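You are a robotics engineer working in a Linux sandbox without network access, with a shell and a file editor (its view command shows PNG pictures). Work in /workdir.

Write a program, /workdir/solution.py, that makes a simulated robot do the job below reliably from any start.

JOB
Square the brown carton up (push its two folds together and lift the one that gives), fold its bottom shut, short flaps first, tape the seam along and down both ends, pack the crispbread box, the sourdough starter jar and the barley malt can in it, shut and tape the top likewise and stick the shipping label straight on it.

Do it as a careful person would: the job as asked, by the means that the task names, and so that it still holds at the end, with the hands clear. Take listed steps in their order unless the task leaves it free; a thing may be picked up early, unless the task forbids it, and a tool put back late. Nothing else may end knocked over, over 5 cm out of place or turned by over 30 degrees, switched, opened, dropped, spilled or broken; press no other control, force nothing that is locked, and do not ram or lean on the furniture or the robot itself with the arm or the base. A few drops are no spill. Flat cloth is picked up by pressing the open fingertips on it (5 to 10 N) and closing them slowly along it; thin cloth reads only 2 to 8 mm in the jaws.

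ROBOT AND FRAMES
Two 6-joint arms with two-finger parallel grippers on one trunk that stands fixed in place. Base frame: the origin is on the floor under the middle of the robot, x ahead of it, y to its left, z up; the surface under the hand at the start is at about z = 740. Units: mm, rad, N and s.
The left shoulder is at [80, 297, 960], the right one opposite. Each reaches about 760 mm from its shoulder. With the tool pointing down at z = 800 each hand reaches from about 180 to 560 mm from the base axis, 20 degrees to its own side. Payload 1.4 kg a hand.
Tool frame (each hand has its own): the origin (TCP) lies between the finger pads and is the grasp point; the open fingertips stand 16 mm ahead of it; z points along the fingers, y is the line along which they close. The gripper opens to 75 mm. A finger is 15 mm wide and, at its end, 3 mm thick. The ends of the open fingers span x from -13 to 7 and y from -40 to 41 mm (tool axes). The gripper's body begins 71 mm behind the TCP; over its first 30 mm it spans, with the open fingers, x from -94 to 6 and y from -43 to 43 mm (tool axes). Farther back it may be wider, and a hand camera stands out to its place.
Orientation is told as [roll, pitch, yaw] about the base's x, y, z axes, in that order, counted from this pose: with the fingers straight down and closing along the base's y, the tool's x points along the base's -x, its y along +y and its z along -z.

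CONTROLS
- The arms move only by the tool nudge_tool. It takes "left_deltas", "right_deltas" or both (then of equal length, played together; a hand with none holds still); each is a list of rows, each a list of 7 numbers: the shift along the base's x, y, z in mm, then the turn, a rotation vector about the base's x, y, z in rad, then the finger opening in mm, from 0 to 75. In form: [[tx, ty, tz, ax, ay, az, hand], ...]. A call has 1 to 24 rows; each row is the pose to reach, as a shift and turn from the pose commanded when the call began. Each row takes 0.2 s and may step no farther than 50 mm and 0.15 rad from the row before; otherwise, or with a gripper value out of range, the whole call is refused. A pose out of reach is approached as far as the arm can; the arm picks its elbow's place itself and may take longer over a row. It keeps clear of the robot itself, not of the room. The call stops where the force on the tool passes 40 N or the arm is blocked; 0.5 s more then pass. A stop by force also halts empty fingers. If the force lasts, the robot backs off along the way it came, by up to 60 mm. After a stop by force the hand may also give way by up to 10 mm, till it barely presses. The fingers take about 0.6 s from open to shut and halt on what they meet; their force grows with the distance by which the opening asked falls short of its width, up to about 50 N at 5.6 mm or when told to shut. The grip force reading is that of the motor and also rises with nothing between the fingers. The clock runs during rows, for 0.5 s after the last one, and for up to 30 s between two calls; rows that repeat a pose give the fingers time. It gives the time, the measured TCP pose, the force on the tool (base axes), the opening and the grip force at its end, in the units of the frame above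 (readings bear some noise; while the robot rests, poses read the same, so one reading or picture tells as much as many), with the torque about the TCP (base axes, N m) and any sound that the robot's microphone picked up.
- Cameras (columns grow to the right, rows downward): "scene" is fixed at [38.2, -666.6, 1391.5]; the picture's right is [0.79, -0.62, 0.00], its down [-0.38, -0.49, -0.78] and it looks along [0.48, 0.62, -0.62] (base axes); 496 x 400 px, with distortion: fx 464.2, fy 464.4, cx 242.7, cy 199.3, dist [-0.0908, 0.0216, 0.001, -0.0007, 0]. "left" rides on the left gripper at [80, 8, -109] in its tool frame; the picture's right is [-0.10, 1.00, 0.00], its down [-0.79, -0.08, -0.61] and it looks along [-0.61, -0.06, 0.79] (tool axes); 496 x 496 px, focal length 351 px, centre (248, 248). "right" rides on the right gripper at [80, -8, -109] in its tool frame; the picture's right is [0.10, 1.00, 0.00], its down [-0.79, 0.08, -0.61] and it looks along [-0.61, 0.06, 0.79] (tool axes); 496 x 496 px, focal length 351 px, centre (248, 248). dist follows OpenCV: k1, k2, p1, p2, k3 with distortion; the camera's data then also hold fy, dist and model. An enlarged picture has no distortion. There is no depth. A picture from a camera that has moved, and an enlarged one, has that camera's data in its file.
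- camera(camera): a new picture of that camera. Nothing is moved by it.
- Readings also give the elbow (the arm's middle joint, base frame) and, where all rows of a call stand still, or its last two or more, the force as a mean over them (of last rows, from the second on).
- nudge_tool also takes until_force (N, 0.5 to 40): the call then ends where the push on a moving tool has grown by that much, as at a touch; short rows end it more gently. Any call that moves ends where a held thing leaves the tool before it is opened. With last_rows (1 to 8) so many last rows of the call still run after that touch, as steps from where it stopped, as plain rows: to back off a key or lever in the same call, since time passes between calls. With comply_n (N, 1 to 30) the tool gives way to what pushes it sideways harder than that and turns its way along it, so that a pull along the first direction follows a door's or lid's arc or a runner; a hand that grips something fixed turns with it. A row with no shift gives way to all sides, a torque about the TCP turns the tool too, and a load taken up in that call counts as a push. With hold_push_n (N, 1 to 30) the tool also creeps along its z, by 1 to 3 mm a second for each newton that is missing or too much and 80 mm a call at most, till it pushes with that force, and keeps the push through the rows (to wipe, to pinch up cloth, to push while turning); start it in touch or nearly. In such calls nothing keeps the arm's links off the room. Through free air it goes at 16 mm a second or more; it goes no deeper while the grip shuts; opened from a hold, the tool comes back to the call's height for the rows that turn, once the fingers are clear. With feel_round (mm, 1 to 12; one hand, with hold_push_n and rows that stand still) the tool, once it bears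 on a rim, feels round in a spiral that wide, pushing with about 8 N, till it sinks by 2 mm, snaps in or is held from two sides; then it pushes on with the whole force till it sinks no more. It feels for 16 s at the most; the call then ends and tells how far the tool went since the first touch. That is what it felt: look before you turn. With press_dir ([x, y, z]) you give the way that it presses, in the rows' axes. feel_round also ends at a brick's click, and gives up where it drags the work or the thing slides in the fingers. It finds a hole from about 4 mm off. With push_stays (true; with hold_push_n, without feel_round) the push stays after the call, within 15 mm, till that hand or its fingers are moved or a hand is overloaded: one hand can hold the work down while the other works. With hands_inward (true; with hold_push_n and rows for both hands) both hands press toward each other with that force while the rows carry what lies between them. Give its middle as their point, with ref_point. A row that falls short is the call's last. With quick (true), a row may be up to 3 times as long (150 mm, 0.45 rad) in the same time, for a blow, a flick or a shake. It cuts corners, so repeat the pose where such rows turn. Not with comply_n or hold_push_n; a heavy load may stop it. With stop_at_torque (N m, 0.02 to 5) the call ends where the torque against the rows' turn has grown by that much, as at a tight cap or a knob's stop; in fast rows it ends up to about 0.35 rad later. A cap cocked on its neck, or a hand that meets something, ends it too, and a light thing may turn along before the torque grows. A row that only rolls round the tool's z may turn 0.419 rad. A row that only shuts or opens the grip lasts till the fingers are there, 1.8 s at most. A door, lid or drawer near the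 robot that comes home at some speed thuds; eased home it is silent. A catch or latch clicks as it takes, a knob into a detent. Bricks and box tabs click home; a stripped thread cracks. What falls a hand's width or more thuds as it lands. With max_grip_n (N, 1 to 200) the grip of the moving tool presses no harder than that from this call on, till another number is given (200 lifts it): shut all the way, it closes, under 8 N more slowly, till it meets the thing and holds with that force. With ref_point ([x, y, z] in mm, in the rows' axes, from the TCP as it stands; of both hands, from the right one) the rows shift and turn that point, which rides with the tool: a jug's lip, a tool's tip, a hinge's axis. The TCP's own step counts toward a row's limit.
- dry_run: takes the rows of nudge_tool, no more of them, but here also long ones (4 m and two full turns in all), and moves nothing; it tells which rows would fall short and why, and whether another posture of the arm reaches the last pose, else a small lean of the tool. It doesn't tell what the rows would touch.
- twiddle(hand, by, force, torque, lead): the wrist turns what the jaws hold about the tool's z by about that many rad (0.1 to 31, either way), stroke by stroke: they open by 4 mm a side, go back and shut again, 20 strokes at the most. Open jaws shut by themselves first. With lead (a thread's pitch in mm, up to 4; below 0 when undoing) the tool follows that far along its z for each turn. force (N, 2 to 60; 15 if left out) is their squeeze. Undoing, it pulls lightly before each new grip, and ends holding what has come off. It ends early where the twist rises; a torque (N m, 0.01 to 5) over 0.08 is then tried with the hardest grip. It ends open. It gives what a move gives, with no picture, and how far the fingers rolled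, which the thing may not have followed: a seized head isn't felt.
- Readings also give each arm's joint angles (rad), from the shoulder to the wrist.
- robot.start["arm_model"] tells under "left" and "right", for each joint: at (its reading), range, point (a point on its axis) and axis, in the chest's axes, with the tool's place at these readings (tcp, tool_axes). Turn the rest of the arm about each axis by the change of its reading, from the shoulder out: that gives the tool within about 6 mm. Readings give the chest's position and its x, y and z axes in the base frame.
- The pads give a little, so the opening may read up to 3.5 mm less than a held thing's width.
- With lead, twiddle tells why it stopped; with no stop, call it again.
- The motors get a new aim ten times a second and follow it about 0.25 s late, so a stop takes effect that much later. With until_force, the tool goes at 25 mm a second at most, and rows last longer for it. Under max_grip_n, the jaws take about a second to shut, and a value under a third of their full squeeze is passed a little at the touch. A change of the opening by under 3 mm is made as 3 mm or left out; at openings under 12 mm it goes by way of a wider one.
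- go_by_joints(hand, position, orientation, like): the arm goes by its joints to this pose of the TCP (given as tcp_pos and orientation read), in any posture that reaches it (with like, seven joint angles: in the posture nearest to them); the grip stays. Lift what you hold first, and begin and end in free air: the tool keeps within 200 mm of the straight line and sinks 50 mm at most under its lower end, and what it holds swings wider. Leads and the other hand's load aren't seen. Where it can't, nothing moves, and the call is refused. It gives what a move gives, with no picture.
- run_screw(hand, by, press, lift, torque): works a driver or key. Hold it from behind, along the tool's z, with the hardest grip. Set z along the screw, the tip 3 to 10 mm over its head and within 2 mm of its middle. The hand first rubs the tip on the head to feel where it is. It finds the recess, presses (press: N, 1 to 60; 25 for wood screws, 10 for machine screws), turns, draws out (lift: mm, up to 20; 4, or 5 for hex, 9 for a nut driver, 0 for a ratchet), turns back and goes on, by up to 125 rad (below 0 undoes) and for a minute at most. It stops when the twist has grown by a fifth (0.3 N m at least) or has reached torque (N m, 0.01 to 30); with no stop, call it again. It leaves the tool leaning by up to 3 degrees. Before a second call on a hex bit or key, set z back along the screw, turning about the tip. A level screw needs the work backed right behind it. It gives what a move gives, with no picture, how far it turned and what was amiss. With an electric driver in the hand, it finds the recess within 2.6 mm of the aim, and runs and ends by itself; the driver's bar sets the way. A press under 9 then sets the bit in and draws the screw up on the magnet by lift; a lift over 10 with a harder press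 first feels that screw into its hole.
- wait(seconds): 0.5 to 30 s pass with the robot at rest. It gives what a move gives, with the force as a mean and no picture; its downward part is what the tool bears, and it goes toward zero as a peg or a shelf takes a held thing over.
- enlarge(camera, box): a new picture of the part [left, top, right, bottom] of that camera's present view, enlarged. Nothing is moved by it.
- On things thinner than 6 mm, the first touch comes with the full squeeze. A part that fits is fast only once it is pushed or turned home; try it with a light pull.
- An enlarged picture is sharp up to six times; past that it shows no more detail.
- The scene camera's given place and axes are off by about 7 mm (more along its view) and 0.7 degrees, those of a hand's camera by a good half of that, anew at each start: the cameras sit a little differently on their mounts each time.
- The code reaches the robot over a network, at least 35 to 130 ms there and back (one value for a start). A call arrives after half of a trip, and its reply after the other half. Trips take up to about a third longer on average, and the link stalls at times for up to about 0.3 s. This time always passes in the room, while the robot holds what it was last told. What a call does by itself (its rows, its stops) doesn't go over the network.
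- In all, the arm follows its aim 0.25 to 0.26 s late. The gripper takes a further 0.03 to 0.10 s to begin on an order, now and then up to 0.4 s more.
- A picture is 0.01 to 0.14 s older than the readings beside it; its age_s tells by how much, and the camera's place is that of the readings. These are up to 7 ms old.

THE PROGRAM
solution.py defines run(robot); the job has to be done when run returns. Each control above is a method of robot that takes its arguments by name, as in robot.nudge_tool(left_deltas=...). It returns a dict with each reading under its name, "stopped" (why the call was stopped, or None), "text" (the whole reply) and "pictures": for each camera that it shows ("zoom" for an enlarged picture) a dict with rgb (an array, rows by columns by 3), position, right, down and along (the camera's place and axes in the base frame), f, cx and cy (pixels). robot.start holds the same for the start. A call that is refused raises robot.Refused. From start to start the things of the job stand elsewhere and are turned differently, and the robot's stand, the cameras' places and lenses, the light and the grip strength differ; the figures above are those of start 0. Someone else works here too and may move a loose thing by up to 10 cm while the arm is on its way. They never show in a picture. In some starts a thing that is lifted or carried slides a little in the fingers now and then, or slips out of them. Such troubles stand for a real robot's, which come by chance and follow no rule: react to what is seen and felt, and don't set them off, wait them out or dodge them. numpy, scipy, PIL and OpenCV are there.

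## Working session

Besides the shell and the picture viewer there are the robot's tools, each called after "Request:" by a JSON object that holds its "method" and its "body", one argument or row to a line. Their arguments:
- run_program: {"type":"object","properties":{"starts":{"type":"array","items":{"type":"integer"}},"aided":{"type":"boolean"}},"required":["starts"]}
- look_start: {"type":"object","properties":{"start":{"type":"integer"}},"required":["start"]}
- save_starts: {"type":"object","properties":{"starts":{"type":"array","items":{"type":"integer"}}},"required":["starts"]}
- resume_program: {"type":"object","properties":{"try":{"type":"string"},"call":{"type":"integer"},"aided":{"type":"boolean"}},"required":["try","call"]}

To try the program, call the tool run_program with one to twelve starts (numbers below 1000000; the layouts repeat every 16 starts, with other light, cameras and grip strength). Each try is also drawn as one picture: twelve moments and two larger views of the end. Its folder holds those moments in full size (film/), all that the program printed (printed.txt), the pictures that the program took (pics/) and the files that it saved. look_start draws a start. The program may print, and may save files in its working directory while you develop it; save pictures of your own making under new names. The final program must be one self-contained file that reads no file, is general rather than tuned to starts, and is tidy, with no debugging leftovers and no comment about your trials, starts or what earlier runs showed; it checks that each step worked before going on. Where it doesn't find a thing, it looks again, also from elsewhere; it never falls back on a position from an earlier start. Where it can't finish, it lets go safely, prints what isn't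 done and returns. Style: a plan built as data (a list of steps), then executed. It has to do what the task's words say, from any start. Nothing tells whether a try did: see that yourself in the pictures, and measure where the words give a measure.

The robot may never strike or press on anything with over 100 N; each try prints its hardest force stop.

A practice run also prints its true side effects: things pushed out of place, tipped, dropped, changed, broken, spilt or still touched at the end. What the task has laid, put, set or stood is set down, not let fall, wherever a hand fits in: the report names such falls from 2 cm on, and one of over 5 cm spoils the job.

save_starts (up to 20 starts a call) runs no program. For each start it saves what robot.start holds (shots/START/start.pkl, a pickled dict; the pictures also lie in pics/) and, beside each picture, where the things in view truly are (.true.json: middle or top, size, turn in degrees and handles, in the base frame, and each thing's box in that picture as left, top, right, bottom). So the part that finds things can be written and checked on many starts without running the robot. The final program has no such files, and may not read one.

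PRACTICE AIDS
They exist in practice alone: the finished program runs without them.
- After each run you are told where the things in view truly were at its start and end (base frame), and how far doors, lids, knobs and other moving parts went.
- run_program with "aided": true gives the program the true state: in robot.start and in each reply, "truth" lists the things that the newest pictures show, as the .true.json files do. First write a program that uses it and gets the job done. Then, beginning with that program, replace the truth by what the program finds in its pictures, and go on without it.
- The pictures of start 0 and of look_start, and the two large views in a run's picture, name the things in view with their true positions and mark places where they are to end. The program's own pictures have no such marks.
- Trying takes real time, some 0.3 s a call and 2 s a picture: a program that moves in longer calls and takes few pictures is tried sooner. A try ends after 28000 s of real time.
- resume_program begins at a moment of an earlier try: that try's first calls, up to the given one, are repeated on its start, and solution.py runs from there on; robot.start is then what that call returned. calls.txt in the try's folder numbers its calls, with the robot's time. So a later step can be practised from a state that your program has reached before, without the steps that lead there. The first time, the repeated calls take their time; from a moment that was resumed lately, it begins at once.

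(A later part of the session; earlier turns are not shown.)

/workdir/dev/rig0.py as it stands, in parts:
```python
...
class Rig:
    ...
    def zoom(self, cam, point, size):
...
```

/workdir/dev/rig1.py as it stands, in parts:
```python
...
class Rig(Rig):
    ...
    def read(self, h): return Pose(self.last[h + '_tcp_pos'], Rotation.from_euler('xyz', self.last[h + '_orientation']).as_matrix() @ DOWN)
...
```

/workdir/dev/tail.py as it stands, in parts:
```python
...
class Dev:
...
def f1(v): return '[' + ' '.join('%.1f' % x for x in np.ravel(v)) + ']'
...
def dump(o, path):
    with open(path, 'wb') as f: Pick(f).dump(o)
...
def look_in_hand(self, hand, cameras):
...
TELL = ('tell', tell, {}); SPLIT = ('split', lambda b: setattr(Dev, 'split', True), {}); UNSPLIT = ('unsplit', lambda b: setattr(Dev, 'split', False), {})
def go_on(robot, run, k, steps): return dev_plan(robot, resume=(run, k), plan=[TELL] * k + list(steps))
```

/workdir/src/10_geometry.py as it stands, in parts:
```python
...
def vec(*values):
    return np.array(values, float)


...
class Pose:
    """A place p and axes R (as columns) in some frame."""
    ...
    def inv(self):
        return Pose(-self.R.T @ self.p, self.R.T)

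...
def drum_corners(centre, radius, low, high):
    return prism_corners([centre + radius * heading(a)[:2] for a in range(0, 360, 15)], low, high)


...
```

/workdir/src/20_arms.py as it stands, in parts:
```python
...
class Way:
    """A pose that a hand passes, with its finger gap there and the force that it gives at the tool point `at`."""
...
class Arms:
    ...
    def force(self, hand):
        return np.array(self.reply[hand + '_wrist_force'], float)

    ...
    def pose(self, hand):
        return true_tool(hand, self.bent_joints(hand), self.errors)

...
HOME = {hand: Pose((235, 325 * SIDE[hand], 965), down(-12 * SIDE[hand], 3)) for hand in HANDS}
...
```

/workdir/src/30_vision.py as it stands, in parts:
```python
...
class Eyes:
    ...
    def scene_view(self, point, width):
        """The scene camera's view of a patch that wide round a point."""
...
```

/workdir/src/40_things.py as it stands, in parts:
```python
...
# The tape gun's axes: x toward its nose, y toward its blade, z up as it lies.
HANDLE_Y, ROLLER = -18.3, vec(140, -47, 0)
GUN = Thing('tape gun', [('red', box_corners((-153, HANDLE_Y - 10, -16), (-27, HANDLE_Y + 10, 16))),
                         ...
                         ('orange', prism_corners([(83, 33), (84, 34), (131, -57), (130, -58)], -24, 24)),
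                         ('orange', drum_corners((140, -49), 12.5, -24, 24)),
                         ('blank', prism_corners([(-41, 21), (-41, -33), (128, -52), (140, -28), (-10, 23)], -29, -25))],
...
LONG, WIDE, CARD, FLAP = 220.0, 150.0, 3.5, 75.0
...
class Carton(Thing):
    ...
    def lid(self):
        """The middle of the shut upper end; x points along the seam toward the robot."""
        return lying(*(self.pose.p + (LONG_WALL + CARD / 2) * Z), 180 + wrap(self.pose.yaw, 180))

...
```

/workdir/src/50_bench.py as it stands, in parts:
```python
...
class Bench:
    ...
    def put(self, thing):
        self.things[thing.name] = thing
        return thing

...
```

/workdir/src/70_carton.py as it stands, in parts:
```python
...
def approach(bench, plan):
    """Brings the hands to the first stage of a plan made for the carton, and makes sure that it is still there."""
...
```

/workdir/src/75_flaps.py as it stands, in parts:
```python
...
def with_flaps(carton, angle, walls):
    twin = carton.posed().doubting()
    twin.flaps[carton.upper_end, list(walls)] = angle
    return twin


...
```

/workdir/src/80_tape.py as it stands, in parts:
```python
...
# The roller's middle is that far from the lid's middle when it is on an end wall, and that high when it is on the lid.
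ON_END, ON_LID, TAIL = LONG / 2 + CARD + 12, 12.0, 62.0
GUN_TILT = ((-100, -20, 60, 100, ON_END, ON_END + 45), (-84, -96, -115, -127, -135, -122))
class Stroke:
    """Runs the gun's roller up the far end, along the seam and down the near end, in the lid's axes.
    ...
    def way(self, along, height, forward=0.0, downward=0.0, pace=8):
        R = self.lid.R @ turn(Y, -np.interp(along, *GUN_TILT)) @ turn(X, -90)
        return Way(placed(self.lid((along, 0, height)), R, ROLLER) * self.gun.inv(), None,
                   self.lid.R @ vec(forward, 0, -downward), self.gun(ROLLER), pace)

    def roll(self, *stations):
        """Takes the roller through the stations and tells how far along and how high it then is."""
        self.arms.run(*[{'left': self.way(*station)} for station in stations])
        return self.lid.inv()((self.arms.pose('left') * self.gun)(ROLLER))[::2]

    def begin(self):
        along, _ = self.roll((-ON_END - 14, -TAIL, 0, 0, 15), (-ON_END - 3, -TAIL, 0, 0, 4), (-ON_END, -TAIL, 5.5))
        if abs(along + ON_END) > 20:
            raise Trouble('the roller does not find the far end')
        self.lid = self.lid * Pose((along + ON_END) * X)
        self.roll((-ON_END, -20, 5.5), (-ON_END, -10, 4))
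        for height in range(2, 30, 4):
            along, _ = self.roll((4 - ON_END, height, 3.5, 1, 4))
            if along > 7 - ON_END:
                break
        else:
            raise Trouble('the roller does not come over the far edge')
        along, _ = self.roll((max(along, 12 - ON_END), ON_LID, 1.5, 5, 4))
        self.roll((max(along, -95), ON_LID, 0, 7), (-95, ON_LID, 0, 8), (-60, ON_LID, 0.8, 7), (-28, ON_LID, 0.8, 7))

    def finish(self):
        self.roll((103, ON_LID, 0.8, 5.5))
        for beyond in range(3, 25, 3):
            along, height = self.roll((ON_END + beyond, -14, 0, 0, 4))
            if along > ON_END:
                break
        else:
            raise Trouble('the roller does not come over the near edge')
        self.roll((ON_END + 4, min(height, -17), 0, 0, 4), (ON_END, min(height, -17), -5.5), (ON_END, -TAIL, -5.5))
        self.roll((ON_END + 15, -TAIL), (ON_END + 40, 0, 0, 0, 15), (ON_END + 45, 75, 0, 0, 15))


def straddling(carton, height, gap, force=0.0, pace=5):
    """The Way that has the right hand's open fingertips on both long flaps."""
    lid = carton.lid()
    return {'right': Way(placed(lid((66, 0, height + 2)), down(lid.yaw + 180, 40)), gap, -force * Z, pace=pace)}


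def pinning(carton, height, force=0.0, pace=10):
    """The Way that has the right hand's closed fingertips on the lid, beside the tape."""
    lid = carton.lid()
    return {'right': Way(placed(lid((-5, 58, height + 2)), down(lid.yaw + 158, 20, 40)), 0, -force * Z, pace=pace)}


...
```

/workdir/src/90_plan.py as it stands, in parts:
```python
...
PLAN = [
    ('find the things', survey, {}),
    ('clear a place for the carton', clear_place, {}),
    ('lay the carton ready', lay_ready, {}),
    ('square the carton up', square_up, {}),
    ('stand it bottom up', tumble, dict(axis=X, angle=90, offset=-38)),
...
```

View /workdir/tmp/a.png

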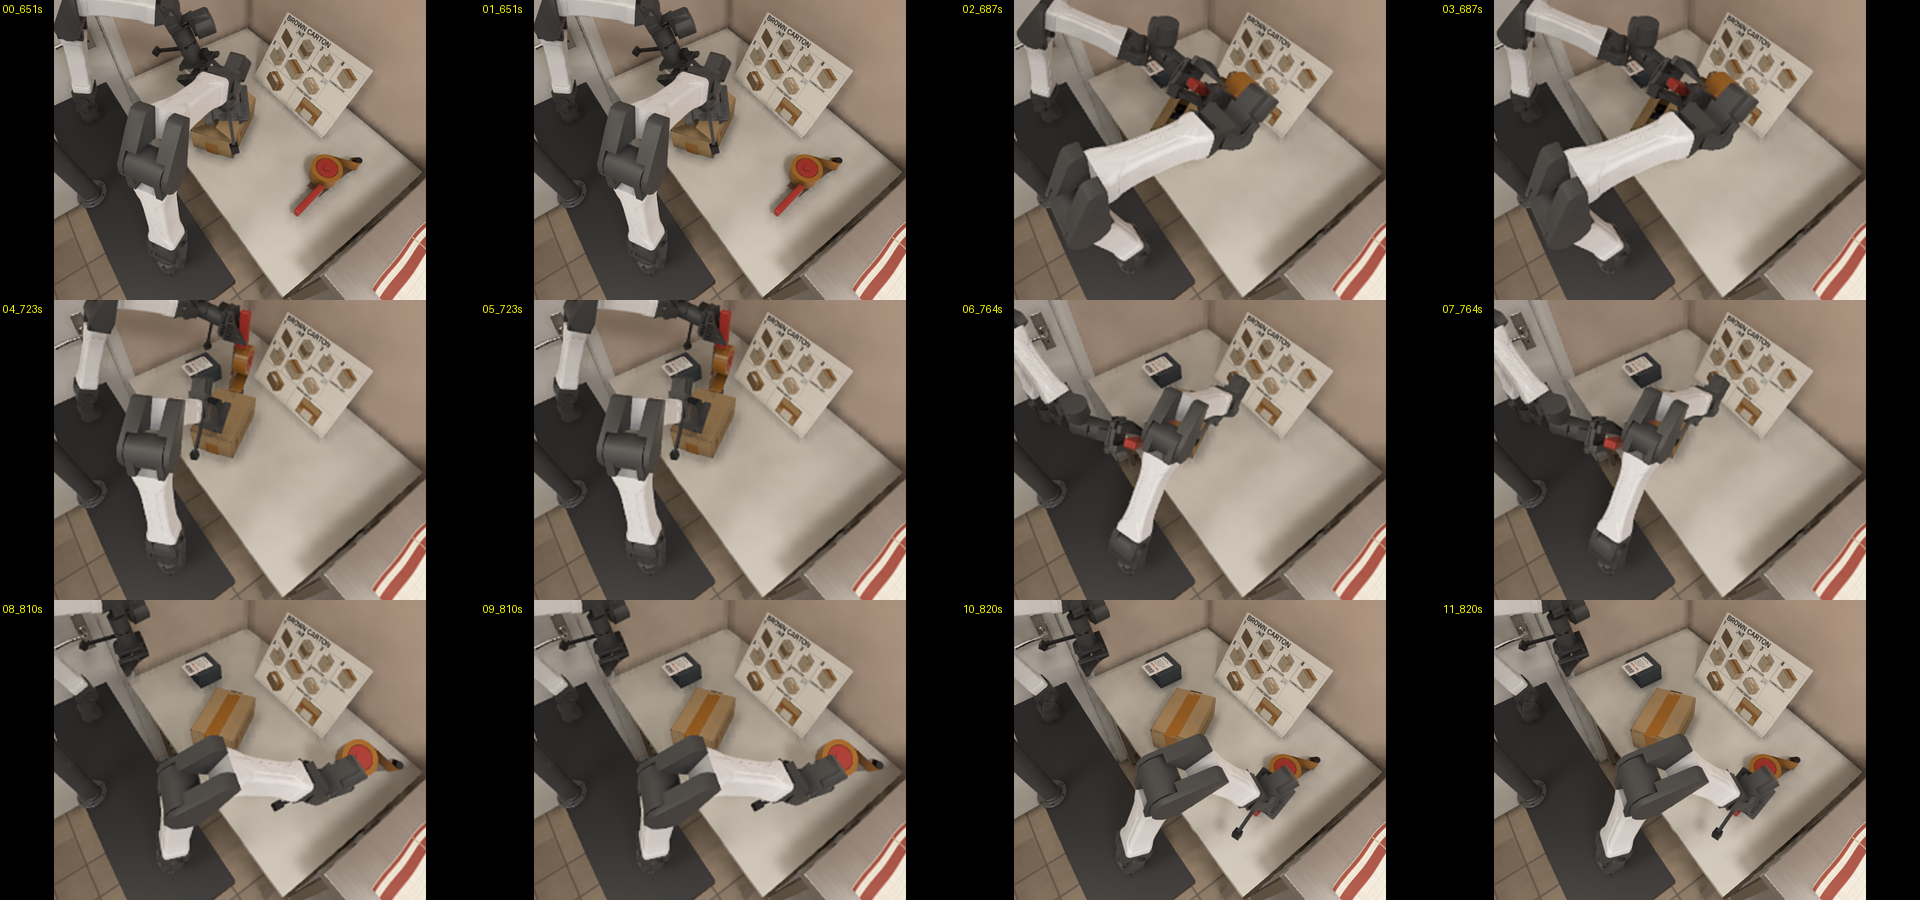

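```bash
cd /workdir; ls runs/073_start4/pics | grep png | tail -12 | tr '\n' ' '; rm -f tmp/a.png; python3 -c "
import cv2,glob,numpy as np
fs=sorted(glob.glob('runs/073_start4/pics/*zoom.png'))
sel=[fs[2],fs[-1]]; print(sel)
ims=[cv2.imread(f) for f in sel]; ims=[cv2.resize(i,(int(i.shape[1]*800/i.shape[0]),800)) for i in ims]
cv2.imwrite('tmp/a.png',np.hstack(ims))"
```

```text
516_right.png 517_zoom.png 520_left.png 521_right.png 522_zoom.png 533_right.png 534_zoom.png 540_right.png 541_zoom.png 542_left.png 543_right.png 544_zoom.png ['runs/073_start4/pics/517_zoom.png', 'runs/073_start4/pics/544_zoom.png']
```

View /workdir/tmp/a.png

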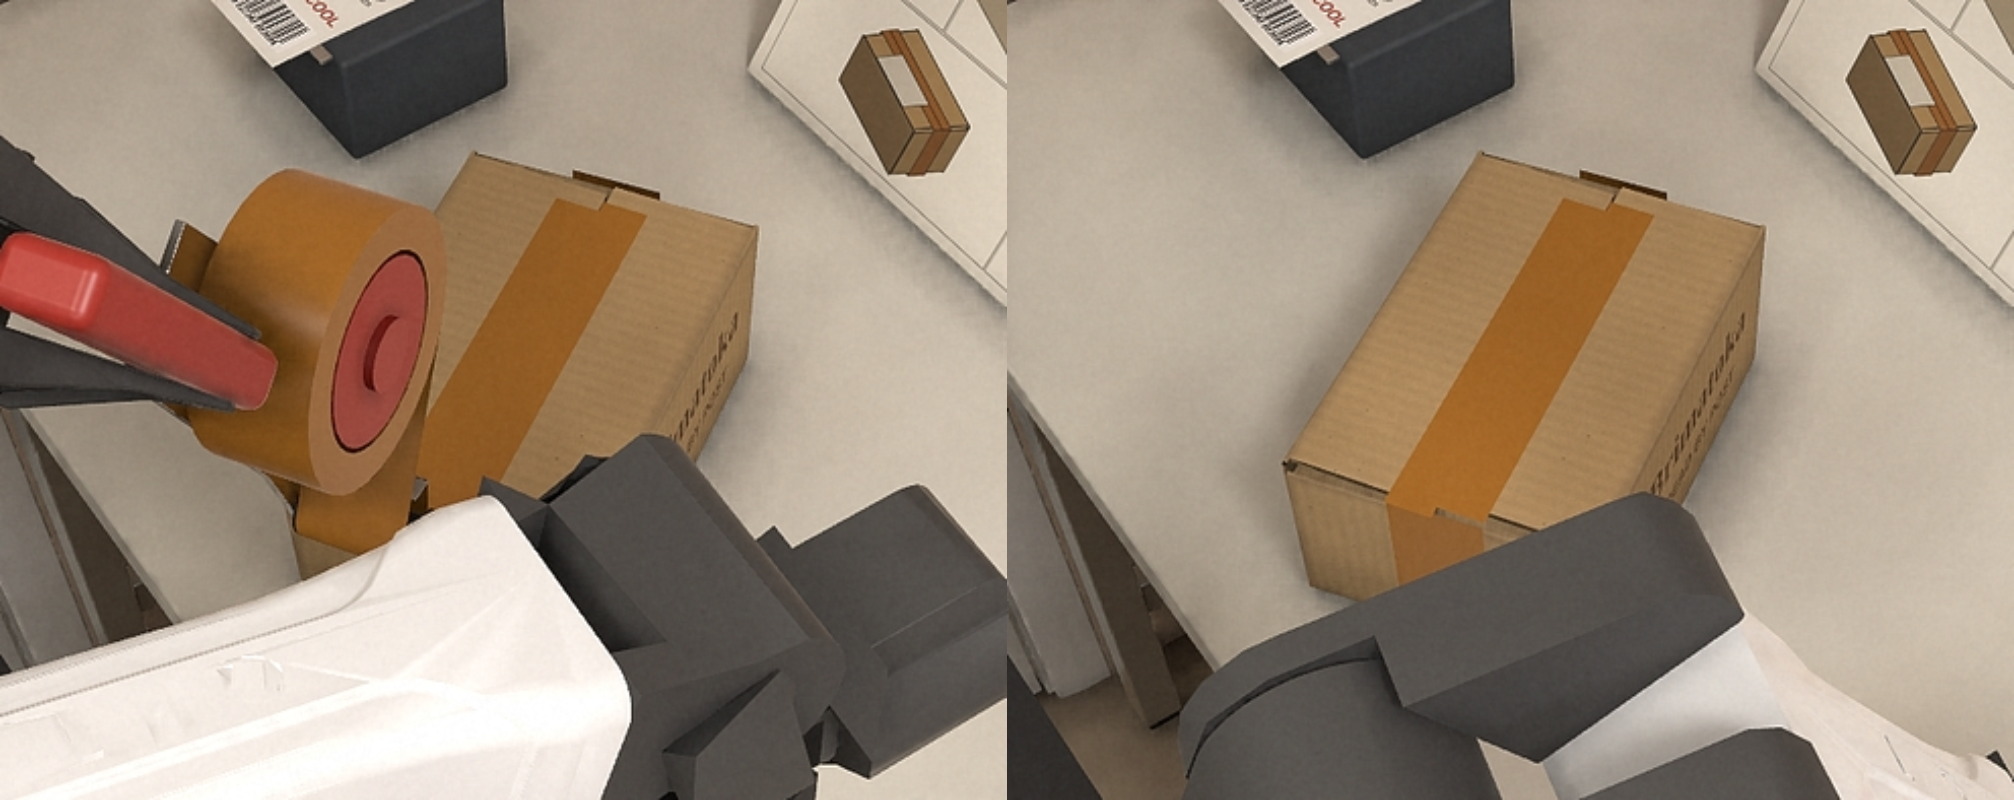

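```bash
cd /workdir; cat > dev/exp.py <<'E'
def probe(bench):
    arms = bench.arms
    approach(bench, lambda carton: [{**straddling(carton, 75, 66), 'left': Stroke(bench).way(-ON_END - 25, 50)}])
    bench.look_in_hand('left', ['right'])
    carton = bench.carton
    arms.run(*[straddling(carton, *station) for station in ((42, 66, 0, 12), (25, 62, 8), (8, 54, 14), (0, 50, 22))])
    bench.put(with_flaps(carton, 90, range(4)))
    arms.reply = {a: b for a, b in arms.reply.items() if a != 'pictures'}; dump((bench, Dev.n, Dev.truth), 'step50.pkl'); print('step50 at', Dev.n)
    Dev.mock = True
    for off in (0, 50):
        s = Stroke(bench); s.lid = s.lid * Pose(off * Y)
        def go(*st):
            arms.heard = ''; r = s.roll(st); print(Dev.n, off, st, f1(r), f1(s.lid.R.T @ arms.force('left')), arms.heard)
        s.roll((-ON_END - 25, 50, 0, 0, 15))
        go(-ON_END - 14, -TAIL, 0, 0, 15); go(-ON_END - 3, -TAIL, 0, 0, 4); go(-ON_END, -TAIL, 5.5)
        for h in (-54, -46, -38, -30, -20): go(-ON_END, h, 5.5)
        go(-ON_END, -10, 4)
        for h in range(2, 30, 4):
            go(4 - ON_END, h, 3.5, 1, 4)
            if s.lid.inv()((arms.pose('left') * s.gun)(ROLLER))[0] > 7 - ON_END: break
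        go(-105, ON_LID, 1.5, 5, 4); go(-95, ON_LID, 0, 7); go(-60, ON_LID, 0.8, 7)
        go(-60, 60, 0, 0, 15); go(-ON_END - 25, 110, 0, 0, 15)
    bench.eyes.scene_view(carton.pose.p, 330)
def run(robot):
    go_on(robot, '072_start4', 25, [('probe', probe, {})])
E
dev/build
```

```text
2119 lines
```

Request:
{"method": "resume_program", "body": {
  "try": "072_start4",
  "call": 406,
  "aided": true
}}

```text
start 4: the program ran to its end; ended at 764 s after 53 calls; force stops 0; side effects: pk carton back top is still touched; pk carton front top is still touched; pk gun is still touched; picture: runs/074_start4/film.png
truly, at the start (base frame, mm): crispbread box middle [374.0, 374.0, 773.0], turned -178.0 degrees; brown carton inside top [400.0, 75.0, 818.0], turned -90.0 degrees; sourdough starter jar middle [333.0, -216.0, 776.0], turned -179.0 degrees; barley malt can middle [304.0, -420.0, 775.0], turned 76.0 degrees; shipping label middle [520.0, 345.0, 815.0], turned -90.0 degrees; brown carton back bottom flap middle [356.0, -75.0, 751.0], turned to 0.0 degrees (shut 90.0, open 0.0); brown carton front bottom flap middle [356.0, 75.0, 742.0], turned to 0.0 degrees (shut 90.0, open 0.0); brown carton back wall middle [445.0, -75.0, 751.0], turned to 178.0 degrees (shut 90.0, open 0.0); brown carton left bottom flap middle [360.0, 110.0, 748.0], turned to 0.0 degrees (shut 90.0, open 0.0); brown carton left wall middle [445.0, 110.0, 748.0], turned to 2.0 degrees (shut 90.0, open 0.0); brown carton back top flap middle [534.0, -75.0, 751.0], turned to 0.0 degrees (shut 90.0, open 0.0); brown carton left top flap middle [530.0, 110.0, 748.0], turned to 0.0 degrees (shut 90.0, open 0.0); brown carton front top flap middle [534.0, 75.0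, 742.0], turned to 0.0 degrees (shut 90.0, open 0.0); label feeder middle [546.0, 345.0, 777.0], turned -90.0 degrees; bakery door lever middle [139.0, 586.0, 1021.0], turned to -0.0 degrees (shut 0.0, open 40.0)
truly, at the end (base frame, mm): brown carton middle [410.0, 102.0, 792.0], turned 32.0 degrees; shipping label middle [520.0, 345.0, 815.0], turned -90.0 degrees; brown carton left top flap middle [390.0, 1.0, 837.0], turned to 92.7 degrees (shut 90.0, open 0.0); brown carton left wall middle [358.0, -20.0, 792.0], turned to 87.5 degrees (shut 90.0, open 0.0); red tape gun middle [659.0, 106.0, 1087.0], turned -148.0 degrees; brown carton front top flap middle [430.0, 70.0, 843.0], turned to 90.3 degrees (shut 90.0, open 0.0); brown carton back top flap middle [476.0, 8.0, 843.0], turned to 90.3 degrees (shut 90.0, open 0.0); brown carton left bottom flap middle [390.0, 1.0, 745.0], turned to 89.8 degrees (shut 90.0, open 0.0); brown carton back wall middle [496.0, -25.0, 792.0], turned to 92.5 degrees (shut 90.0, open 0.0); brown carton right top flap middle [516.0, 77.0, 839.0], turned to 90.0 degrees (shut 90.0, open 0.0); brown carton right wall middle [548.0, 98.0, 792.0], turned to 87.5 degrees (shut 90.0, open 0.0); carton leaflet middle [824.0, 0.0, 873.0], turned -90.0 degrees; label feeder middle [546.0, 345.0, 777.0], turned -90.0 degrees
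truly, parts that move: brown carton back bottom flap turns from 90 (shut) to 0 (open) degrees: 0 at the start, 0 to 0 on the way, 0 at the end; brown carton front bottom flap turns from 90 (shut) to 0 (open) degrees: 0 at the start, 0 to 0 on the way, 0 at the end; brown carton back wall turns from 90 (shut) to 0 (open) degrees: 178 at the start, 92.5 to 178 on the way, 92.5 at the end; brown carton left bottom flap turns from 90 (shut) to 0 (open) degrees: 0 at the start, 0 to 89.8 on the way, 89.8 at the end; brown carton left wall turns from 90 (shut) to 0 (open) degrees: 2 at the start, 2 to 87.5 on the way, 87.5 at the end; brown carton back top flap turns from 90 (shut) to 0 (open) degrees: 0 at the start, 0 to 90.4 on the way, 90.3 at the end; brown carton left top flap turns from 90 (shut) to 0 (open) degrees: 0 at the start, 0 to 92.8 on the way, 92.7 at the end; brown carton front top flap turns from 90 (shut) to 0 (open) degrees: 0 at the start, 0 to 90.3 on the way, 90.3 at the end
```

```bash
cd /workdir; W=200 dev/s | grep -v ">> heard"
```

```text
#### 074_start4
== step 25 after call 406 clock 694.3 real 0 probe
[410] see carton [453.4 37.4 792.5] yaw 31.7 fold 87 | err [0.8 -1.9 0.5] 0.2deg fold 87 bt=53 ft=50 lt=93 rt=89 m=0.91 moved 1
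   fits [np.float64(0.93), np.float64(0.93), 0]
[412] in left tape gun [632.3 154.8 1031.8] yaw -82.6 | err [1.3 -2.2 -0.2] yaw -83.0 tilt 76 my tilt 75.6 grip at [-48.3 -18.3 0.5] change [-5.5 -0.0 -1.1] [-0.0 -14.5 -0.0] m=0.93 doubt [1.9 1.0 0.3
[416]  r tip=[390.7 -6.3 846.5] e=[-6.4 -8.6 0.0] F=[-1.2 -0.3 28.6] gap=51.0
step50 at 416
418 0 (-139.5, -62.0, 0, 0, 15) [-136.5 -61.9] [-0.5 -0.9 -2.1]  
419 0 (-128.5, -62.0, 0, 0, 4) [-131.4 -59.6] [-7.5 4.4 -5.0]  
421 0 (-125.5, -62.0, 5.5) [-131.6 -59.0] [-11.0 4.0 -4.8] rip  
422 0 (-125.5, -54, 5.5) [-131.3 -57.0] [-5.4 0.6 -8.4]  
423 0 (-125.5, -46, 5.5) [-131.0 -48.3] [-6.1 0.0 -7.6] snap, rip 
424 0 (-125.5, -38, 5.5) [-130.7 -39.9] [-4.7 0.2 -8.2]  
425 0 (-125.5, -30, 5.5) [-130.9 -33.0] [-6.8 -0.4 -8.3] rip 
426 0 (-125.5, -20, 5.5) [-130.4 -22.8] [-6.0 -0.6 -8.3]  
427 0 (-125.5, -10, 4) [-130.2 -12.4] [-4.2 0.0 -8.0] rip 
428 0 (-121.5, 2, 3.5, 1, 4) [-129.9 -4.2] [-6.2 0.5 -7.9]  
429 0 (-121.5, 6, 3.5, 1, 4) [-129.9 -2.3] [-4.5 -0.8 -8.5]  
430 0 (-121.5, 10, 3.5, 1, 4) [-124.2 9.4] [-2.7 -0.7 -6.7]  
431 0 (-121.5, 14, 3.5, 1, 4) [-73.2 13.5] [0.8 -0.3 -5.7]  
432 0 (-105, 12.0, 1.5, 5, 4) [-71.3 12.9] [-5.5 2.3 1.3] rip 
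433 0 (-95, 12.0, 0, 7) [-71.7 12.4] [-4.7 2.2 3.9]  
434 0 (-60, 12.0, 0.8, 7) [-62.3 13.8] [-4.2 2.9 4.4]  
436 0 (-60, 60, 0, 0, 15) [-67.0 64.1] [-0.3 -0.1 -6.0]   
437 0 (-150.5, 110, 0, 0, 15) [-154.8 114.4] [6.9 -4.5 -8.7] snap 
439 50 (-139.5, -62.0, 0, 0, 15) [-135.9 -63.0] [-1.8 0.1 -2.3]  
440 50 (-128.5, -62.0, 0, 0, 4) [-134.0 -58.8] [-7.2 5.1 -5.3]  
442 50 (-125.5, -62.0, 5.5) [-133.8 -60.1] [-12.8 4.5 -5.0]   
443 50 (-125.5, -54, 5.5) [-133.5 -57.2] [-6.1 -0.4 -8.4]  
444 50 (-125.5, -46, 5.5) [-133.1 -49.3] [-6.7 -1.5 -7.7]  
445 50 (-125.5, -38, 5.5) [-132.9 -42.2] [-6.6 0.1 -8.1]  
446 50 (-125.5, -30, 5.5) [-132.7 -34.3] [-6.3 -0.3 -8.5]  
447 50 (-125.5, -20, 5.5) [-132.7 -23.3] [-6.6 -0.5 -7.6]  
448 50 (-125.5, -10, 4) [-132.7 -14.8] [-5.2 0.0 -7.9]  
449 50 (-121.5, 2, 3.5, 1, 4) [-132.2 -5.1] [-5.6 0.2 -9.2]  
450 50 (-121.5, 6, 3.5, 1, 4) [-132.1 -3.3] [-5.1 0.1 -8.2]  
451 50 (-121.5, 10, 3.5, 1, 4) [-131.2 2.8] [-3.8 -0.2 -7.6]  
452 50 (-121.5, 14, 3.5, 1, 4) [-73.1 13.6] [0.8 -0.5 -5.6]  
453 50 (-105, 12.0, 1.5, 5, 4) [-69.9 13.0] [-5.3 4.1 2.6]  
454 50 (-95, 12.0, 0, 7) [-73.6 13.3] [-5.0 3.8 4.6]  
455 50 (-60, 12.0, 0.8, 7) [-62.0 14.4] [-4.9 4.2 3.7]  
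457 50 (-60, 60, 0, 0, 15) [-64.8 64.0] [-0.0 -0.2 -6.5]   
  !! left room -0.04 q 0.13 0.94 0.35 0.64 0.69 -0.17
458 50 (-150.5, 110, 0, 0, 15) [-158.7 115.5] [6.9 -5.6 -8.8]  
== step 26 after call 459 clock 764.2 real 148 END
```

```bash
cd /workdir; rm -f tmp/a.png; python3 -c "
import cv2,glob,numpy as np
fs=sorted(glob.glob('runs/074_start4/pics/*zoom.png'))
i=cv2.imread(fs[-1]); cv2.imwrite('tmp/a.png',cv2.resize(i,None,fx=1.8,fy=1.8,interpolation=cv2.INTER_CUBIC))"; sed -n 1,200p runs/073_start4/calls.txt | head -5; grep -n "" runs/073_start4/calls.txt | sed -n '415,428p' | cut -c1-220
```

```text
1 3.4 s nudge_tool
2 3.5 s camera
3 3.6 s camera
4 6.0 s nudge_tool
5 6.2 s camera
415:415 713.7 s nudge_tool
416:416 714.7 s nudge_tool
417:417 717.9 s nudge_tool
418:418 718.7 s nudge_tool
419:419 720.9 s nudge_tool
420:420 722.5 s nudge_tool
421:421 723.2 s nudge_tool
422:422 724.0 s nudge_tool
423:423 724.9 s nudge_tool
424:424 727.7 s nudge_tool
425:425 733.1 s nudge_tool
426:426 734.1 s nudge_tool
427:427 735.1 s nudge_tool
428:428 736.1 s nudge_tool
```

View /workdir/tmp/a.png

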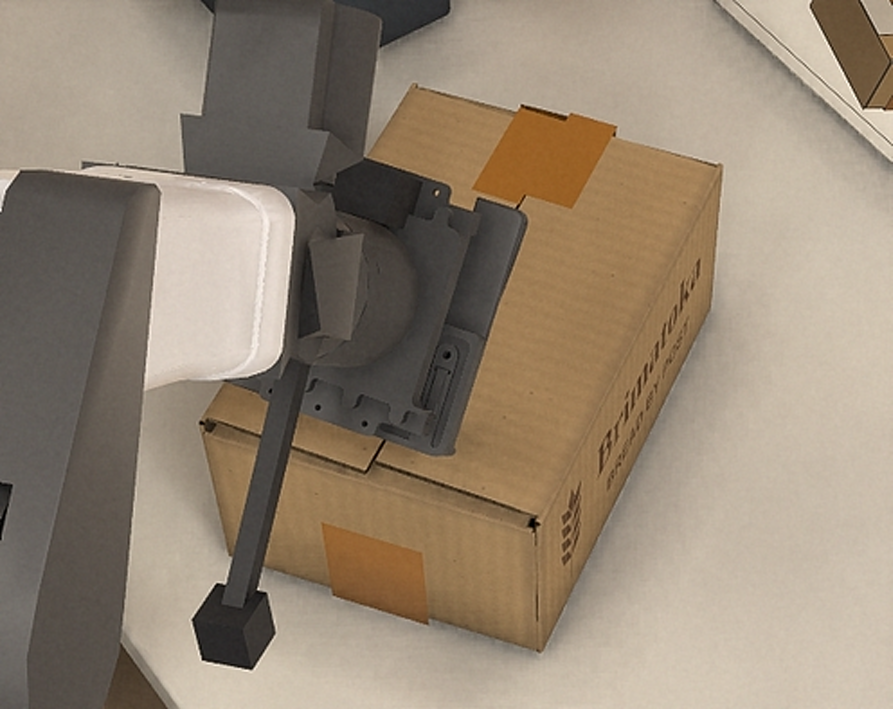

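```bash
cd /workdir
ls tmp/*.png pics 2>/dev/null | head -30; grep -l leaflet runs/00*/solution.py | head
```

```text
tmp/006_start4.png
tmp/006_start9.png
tmp/a.png
tmp/all_scene.png
tmp/b.png
tmp/lay.png
tmp/s0.png

pics:
```

```bash
cd /workdir; ls runs | head -12; ls runs/001*/pics runs/002*/pics 2>/dev/null | grep zoom.png | head -20; ls -S runs/00[1-5]*/pics/*zoom.png | head
```

```text
002_start13
003_start4
004_start13
004_start6
005_start4
006_start4
006_start9
007_start8
008_start4
009_start4
010_start4
011_start4
001_zoom.png
002_zoom.png
003_zoom.png
004_zoom.png
005_zoom.png
006_zoom.png
runs/005_start4/pics/009_zoom.png
runs/005_start4/pics/014_zoom.png
runs/005_start4/pics/019_zoom.png
runs/005_start4/pics/024_zoom.png
runs/004_start6/pics/003_zoom.png
runs/002_start13/pics/003_zoom.png
runs/003_start4/pics/014_zoom.png
runs/002_start13/pics/001_zoom.png
runs/002_start13/pics/002_zoom.png
runs/004_start6/pics/006_zoom.png
```

```bash
cd /workdir; rm -f tmp/a.png; python3 -c "
import cv2,glob,numpy as np
ims=[cv2.imread(f) for f in ('runs/002_start13/pics/001_zoom.png','runs/002_start13/pics/002_zoom.png','runs/002_start13/pics/003_zoom.png','runs/004_start6/pics/003_zoom.png')]
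ims=[cv2.resize(i,(int(i.shape[1]*420/i.shape[0]),420)) for i in ims]
cv2.imwrite('tmp/a.png',np.hstack(ims))"
```

```text
(no output)
```

View /workdir/tmp/a.png

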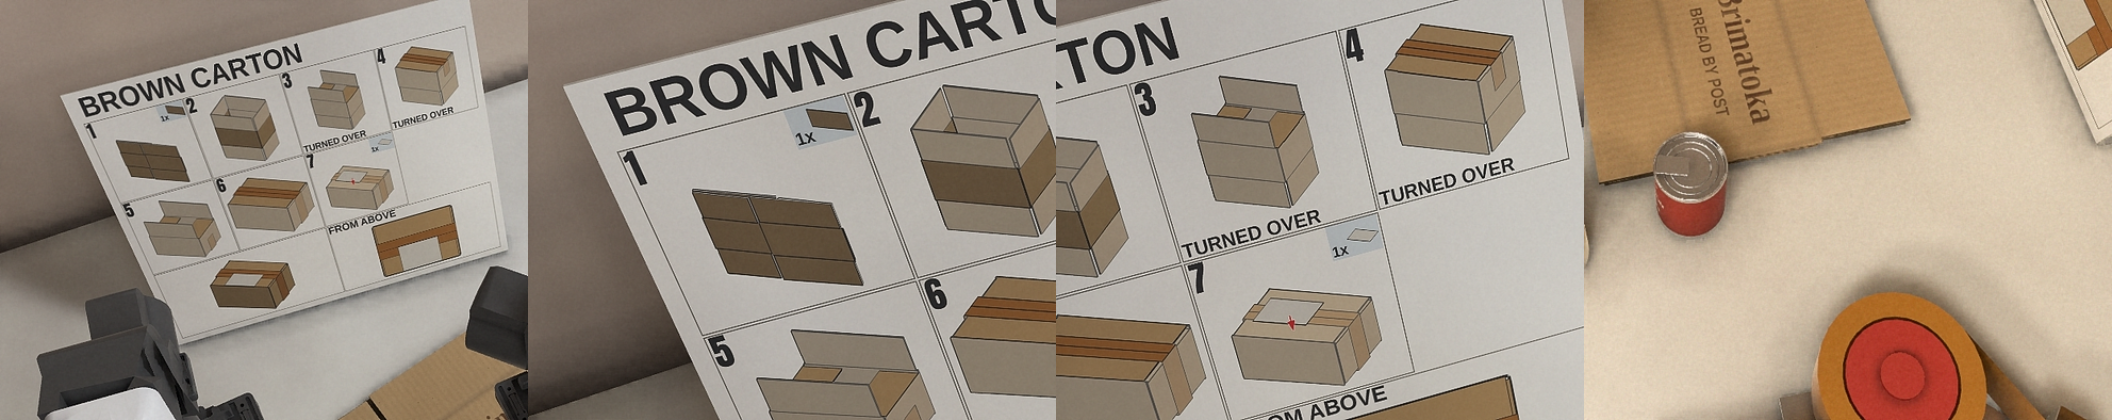

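```bash
cd /workdir; python3 - <<'E'
p='src/80_tape.py'; s=open(p).read()
old=s[s.index("        self.roll((-ON_END, -20, 5.5), (-ON_END, -10, 4))"):s.index("    def finish(self):")]
new='''        self.roll((-ON_END, -10, 5.5), (-ON_END - 2, -8), (-ON_END - 2, 8), (12 - ON_END, ON_LID + 9), (-101, ON_LID + 4, 0, 0, 4))
        self.roll((-101, ON_LID, 0, 7), (-60, ON_LID, 0.8, 7), (-28, ON_LID, 0.8, 7))

'''
s=s.replace(old,new).replace("LONG / 2 + CARD + 12, 12.0, 62.0","LONG / 2 + CARD + 12, 12.0, 46.0")
open(p,'w').write(s)
p='src/40_things.py'; s=open(p).read()
s=s.replace("vec(140, -47, 0)","vec(140, -49, 0)").replace("drum_corners((140, -49), 12.5","drum_corners(ROLLER[:2], 12.5")
open(p,'w').write(s)
E
cat > dev/exp.py <<'E'
_roll = Stroke.roll
def roll(self, *stations):
    for st in stations:
        self.arms.heard = ''; r = _roll(self, st); print(Dev.n, f1(st), f1(r), f1(self.lid.R.T @ self.arms.force('left')), self.arms.heard)
    return r
Stroke.roll = roll
def rest(bench):
    arms, carton, stroke = bench.arms, bench.carton, Stroke(bench); Dev.mock = True
    stroke.begin()
    arms.run(straddling(carton, 0, 50), straddling(carton, 40, 50, pace=15))
    bench.go({'right': Way(HOME['right'], 0)})
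    stroke.roll(*[(along, ON_LID, 0.8, 7) for along in (20, 60, 92)])
    bench.go(pinning(carton, 40))
    arms.run(pinning(carton, 6), pinning(carton, 0, 18, 4))
    stroke.finish()
    arms.run(pinning(carton, 0), pinning(carton, 40))
    bench.go({'right': HOME['right']})
def run(robot):
    go_on(robot, '074_start4', 50, [('rest', rest, {}), PLAN[10], ('home', lambda b: b.go(HOME), {}), TELL])
E
dev/build
```

```text
2106 lines
```

Request:
{"method": "resume_program", "body": {
  "try": "074_start4",
  "call": 416,
  "aided": true
}}

```text
start 4: the program ran to its end; ended at 825 s after 67 calls; force stops 0; side effects: none; picture: runs/075_start4/film.png
truly, at the start (base frame, mm): crispbread box middle [374.0, 374.0, 773.0], turned -178.0 degrees; brown carton inside top [400.0, 75.0, 818.0], turned -90.0 degrees; sourdough starter jar middle [333.0, -216.0, 776.0], turned -179.0 degrees; barley malt can middle [304.0, -420.0, 775.0], turned 76.0 degrees; shipping label middle [520.0, 345.0, 815.0], turned -90.0 degrees; brown carton back bottom flap middle [356.0, -75.0, 751.0], turned to 0.0 degrees (shut 90.0, open 0.0); brown carton front bottom flap middle [356.0, 75.0, 742.0], turned to 0.0 degrees (shut 90.0, open 0.0); brown carton back wall middle [445.0, -75.0, 751.0], turned to 178.0 degrees (shut 90.0, open 0.0); brown carton left bottom flap middle [360.0, 110.0, 748.0], turned to 0.0 degrees (shut 90.0, open 0.0); brown carton left wall middle [445.0, 110.0, 748.0], turned to 2.0 degrees (shut 90.0, open 0.0); brown carton back top flap middle [534.0, -75.0, 751.0], turned to 0.0 degrees (shut 90.0, open 0.0); brown carton left top flap middle [530.0, 110.0, 748.0], turned to 0.0 degrees (shut 90.0, open 0.0); brown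 carton front top flap middle [534.0, 75.0, 742.0], turned to 0.0 degrees (shut 90.0, open 0.0); label feeder middle [546.0, 345.0, 777.0], turned -90.0 degrees; bakery door lever middle [139.0, 586.0, 1021.0], turned to -0.0 degrees (shut 0.0, open 40.0)
truly, at the end (base frame, mm): brown carton middle [410.0, 102.0, 792.0], turned 32.0 degrees; shipping label middle [520.0, 345.0, 815.0], turned -90.0 degrees; bakery door lever middle [139.0, 586.0, 1021.0], turned to -0.0 degrees (shut 0.0, open 40.0); brown carton front top flap middle [430.0, 70.0, 843.0], turned to 90.3 degrees (shut 90.0, open 0.0); label feeder middle [546.0, 345.0, 777.0], turned -90.0 degrees; brown carton left wall middle [358.0, -20.0, 792.0], turned to 87.4 degrees (shut 90.0, open 0.0); brown carton left top flap middle [390.0, 1.0, 837.0], turned to 92.7 degrees (shut 90.0, open 0.0); brown carton right top flap middle [516.0, 77.0, 839.0], turned to 90.0 degrees (shut 90.0, open 0.0); brown carton back top flap middle [476.0, 8.0, 843.0], turned to 90.3 degrees (shut 90.0, open 0.0); red tape gun middle [582.0, -332.0, 769.0], turned 9.0 degrees; brown carton right wall middle [548.0, 98.0, 792.0], turned to 87.4 degrees (shut 90.0, open 0.0); brown carton back wall middle [496.0, -24.0, 792.0], turned to 92.6 degrees (shut 90.0, open 0.0)
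truly, parts that move: brown carton back bottom flap turns from 90 (shut) to 0 (open) degrees: 0 at the start, 0 to 0 on the way, 0 at the end; brown carton front bottom flap turns from 90 (shut) to 0 (open) degrees: 0 at the start, 0 to 0 on the way, 0 at the end; brown carton back wall turns from 90 (shut) to 0 (open) degrees: 178 at the start, 92.6 to 178 on the way, 92.6 at the end; brown carton left bottom flap turns from 90 (shut) to 0 (open) degrees: 0 at the start, 0 to 0 on the way, 0 at the end; brown carton left wall turns from 90 (shut) to 0 (open) degrees: 2 at the start, 2 to 87.4 on the way, 87.4 at the end; brown carton back top flap turns from 90 (shut) to 0 (open) degrees: 0 at the start, 0 to 90.4 on the way, 90.3 at the end; brown carton left top flap turns from 90 (shut) to 0 (open) degrees: 0 at the start, 0 to 92.8 on the way, 92.7 at the end; brown carton front top flap turns from 90 (shut) to 0 (open) degrees: 0 at the start, 0 to 90.4 on the way, 90.3 at the end
```

```bash
cd /workdir; W=200 dev/s | grep -v ">> heard"; rm -f tmp/a.png; python3 -c "
import cv2,glob,numpy as np
fs=sorted(glob.glob('runs/075_start4/pics/*zoom.png'))
i=cv2.imread(fs[-1]); cv2.imwrite('tmp/a.png',cv2.resize(i,None,fx=1.6,fy=1.6,interpolation=cv2.INTER_CUBIC))"
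```

```text
#### 075_start4
== step 50 after call 416 clock 714.4 real 0 rest
417 [-139.5 -46.0 0.0 0.0 15.0] [-138.9 -47.1] [5.9 -5.7 -4.1]  
418 [-128.5 -46.0 0.0 0.0 4.0] [-130.2 -44.9] [-6.9 4.1 -5.2]  
420 [-125.5 -46.0 5.5] [-129.6 -44.9] [-12.9 4.1 -5.3]  rip 
421 [-125.5 -10.0 5.5] [-123.9 -12.2] [-4.4 0.9 -7.8] rip 
423 [-127.5 -8.0] [-124.7 -8.0] [4.3 -3.5 -4.1]   
424 [-127.5 8.0] [-128.1 10.6] [1.6 1.0 -7.3]  
425 [-113.5 21.0] [-117.0 26.3] [-6.2 4.6 -4.3]  
426 [-101.0 16.0 0.0 0.0 4.0] [-102.5 17.9] [-6.7 4.7 -2.1]  
428 [-101.0 12.0 0.0 7.0] [-102.9 12.8] [-1.7 0.2 5.1] rip  
429 [-60.0 12.0 0.8 7.0] [-64.0 14.0] [-4.4 2.7 2.9] rip 
430 [-28.0 12.0 0.8 7.0] [-31.3 14.1] [-3.6 2.5 3.1] rip 
437 [20.0 12.0 0.8 7.0] [18.9 14.7] [-2.6 2.7 4.1] rip 
438 [60.0 12.0 0.8 7.0] [61.1 15.2] [-2.2 4.2 2.9] rip, rip 
439 [92.0 12.0 0.8 7.0] [93.8 15.2] [-0.3 1.1 4.7] rip 
444 [103.0 12.0 0.8 5.5] [104.3 14.8] [-0.9 0.5 4.8] rip 
445 [128.5 -14.0 0.0 0.0 4.0] [127.2 -10.5] [-0.1 0.3 -0.6]  
446 [129.5 -17.0 0.0 0.0 4.0] [129.3 -15.1] [-0.1 0.4 -1.1]  
447 [125.5 -17.0 -5.5] [124.7 -16.9] [4.8 0.5 0.1] rip 
448 [125.5 -46.0 -5.5] [124.3 -45.0] [3.8 0.7 0.0] rip 
449 [140.5 -46.0] [138.9 -40.9] [1.2 -1.3 -8.8]  
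450 [165.5 0.0 0.0 0.0 15.0] [168.6 5.9] [0.7 -0.9 -7.4]  
451 [170.5 75.0 0.0 0.0 15.0] [173.6 81.2] [1.0 -0.0 -7.2] snap 
== step 51 after call 455 clock 778.3 real 154 put the tape gun back
   fits [np.float64(0.75), np.float64(0.73), np.float64(0.38)]
[460] in left tape gun [487.3 -139.3 1067.9] yaw -0.2 | err [3.3 -1.3 -0.1] yaw 0.0 tilt 90 my tilt 90.0 grip at [-49.2 -18.3 -0.9] change [0.5 0.0 1.7] [-0.0 -0.1 -0.0] m=0.75 doubt [1.9 2.0 0.7] gap
   fits [np.float64(0.7), np.float64(0.68), np.float64(0.71)]
[472] in right tape gun [587.0 -336.3 796.5] yaw 9.3 | err [0.0 -0.3 -4.5] yaw 9.0 tilt 1 my tilt 2.6 grip at [-100.0 -18.3 2.1] change [4.9 0.0 1.6] [-0.0 3.0 -0.0] m=0.71 doubt [1.5 1.6 0.2] gap 21.
[479] see tape gun [583.0 -333.7 769.0] yaw 8.8 | err [1.0 -1.7 0.0] yaw 9.0 tilt 0 m=0.69 moved 7
== step 52 after call 479 clock 820.8 real 233 home
== step 53 after call 480 clock 824.8 real 237 tell
    crispbread box [-7.5 1.9 28.0] [446.0, 35.0, 776.0] y123.0 t0
    sourdough starter jar [72.0 46.7 35.0] [490.0, 115.0, 783.0] y-91.0 t0(old)
    barley malt can [49.0 -19.0 34.0] [505.0, 47.0, 782.0] y167.0 t0(old)
[480]  true [452.5 39.3 792.0] yaw 31.9 fold 87 bbf=90? btf=90 fbf=90? ftf=90 lbf=90? ltf=93 rtf=90
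== step 54 after call 483 clock 824.8 real 240 END
```

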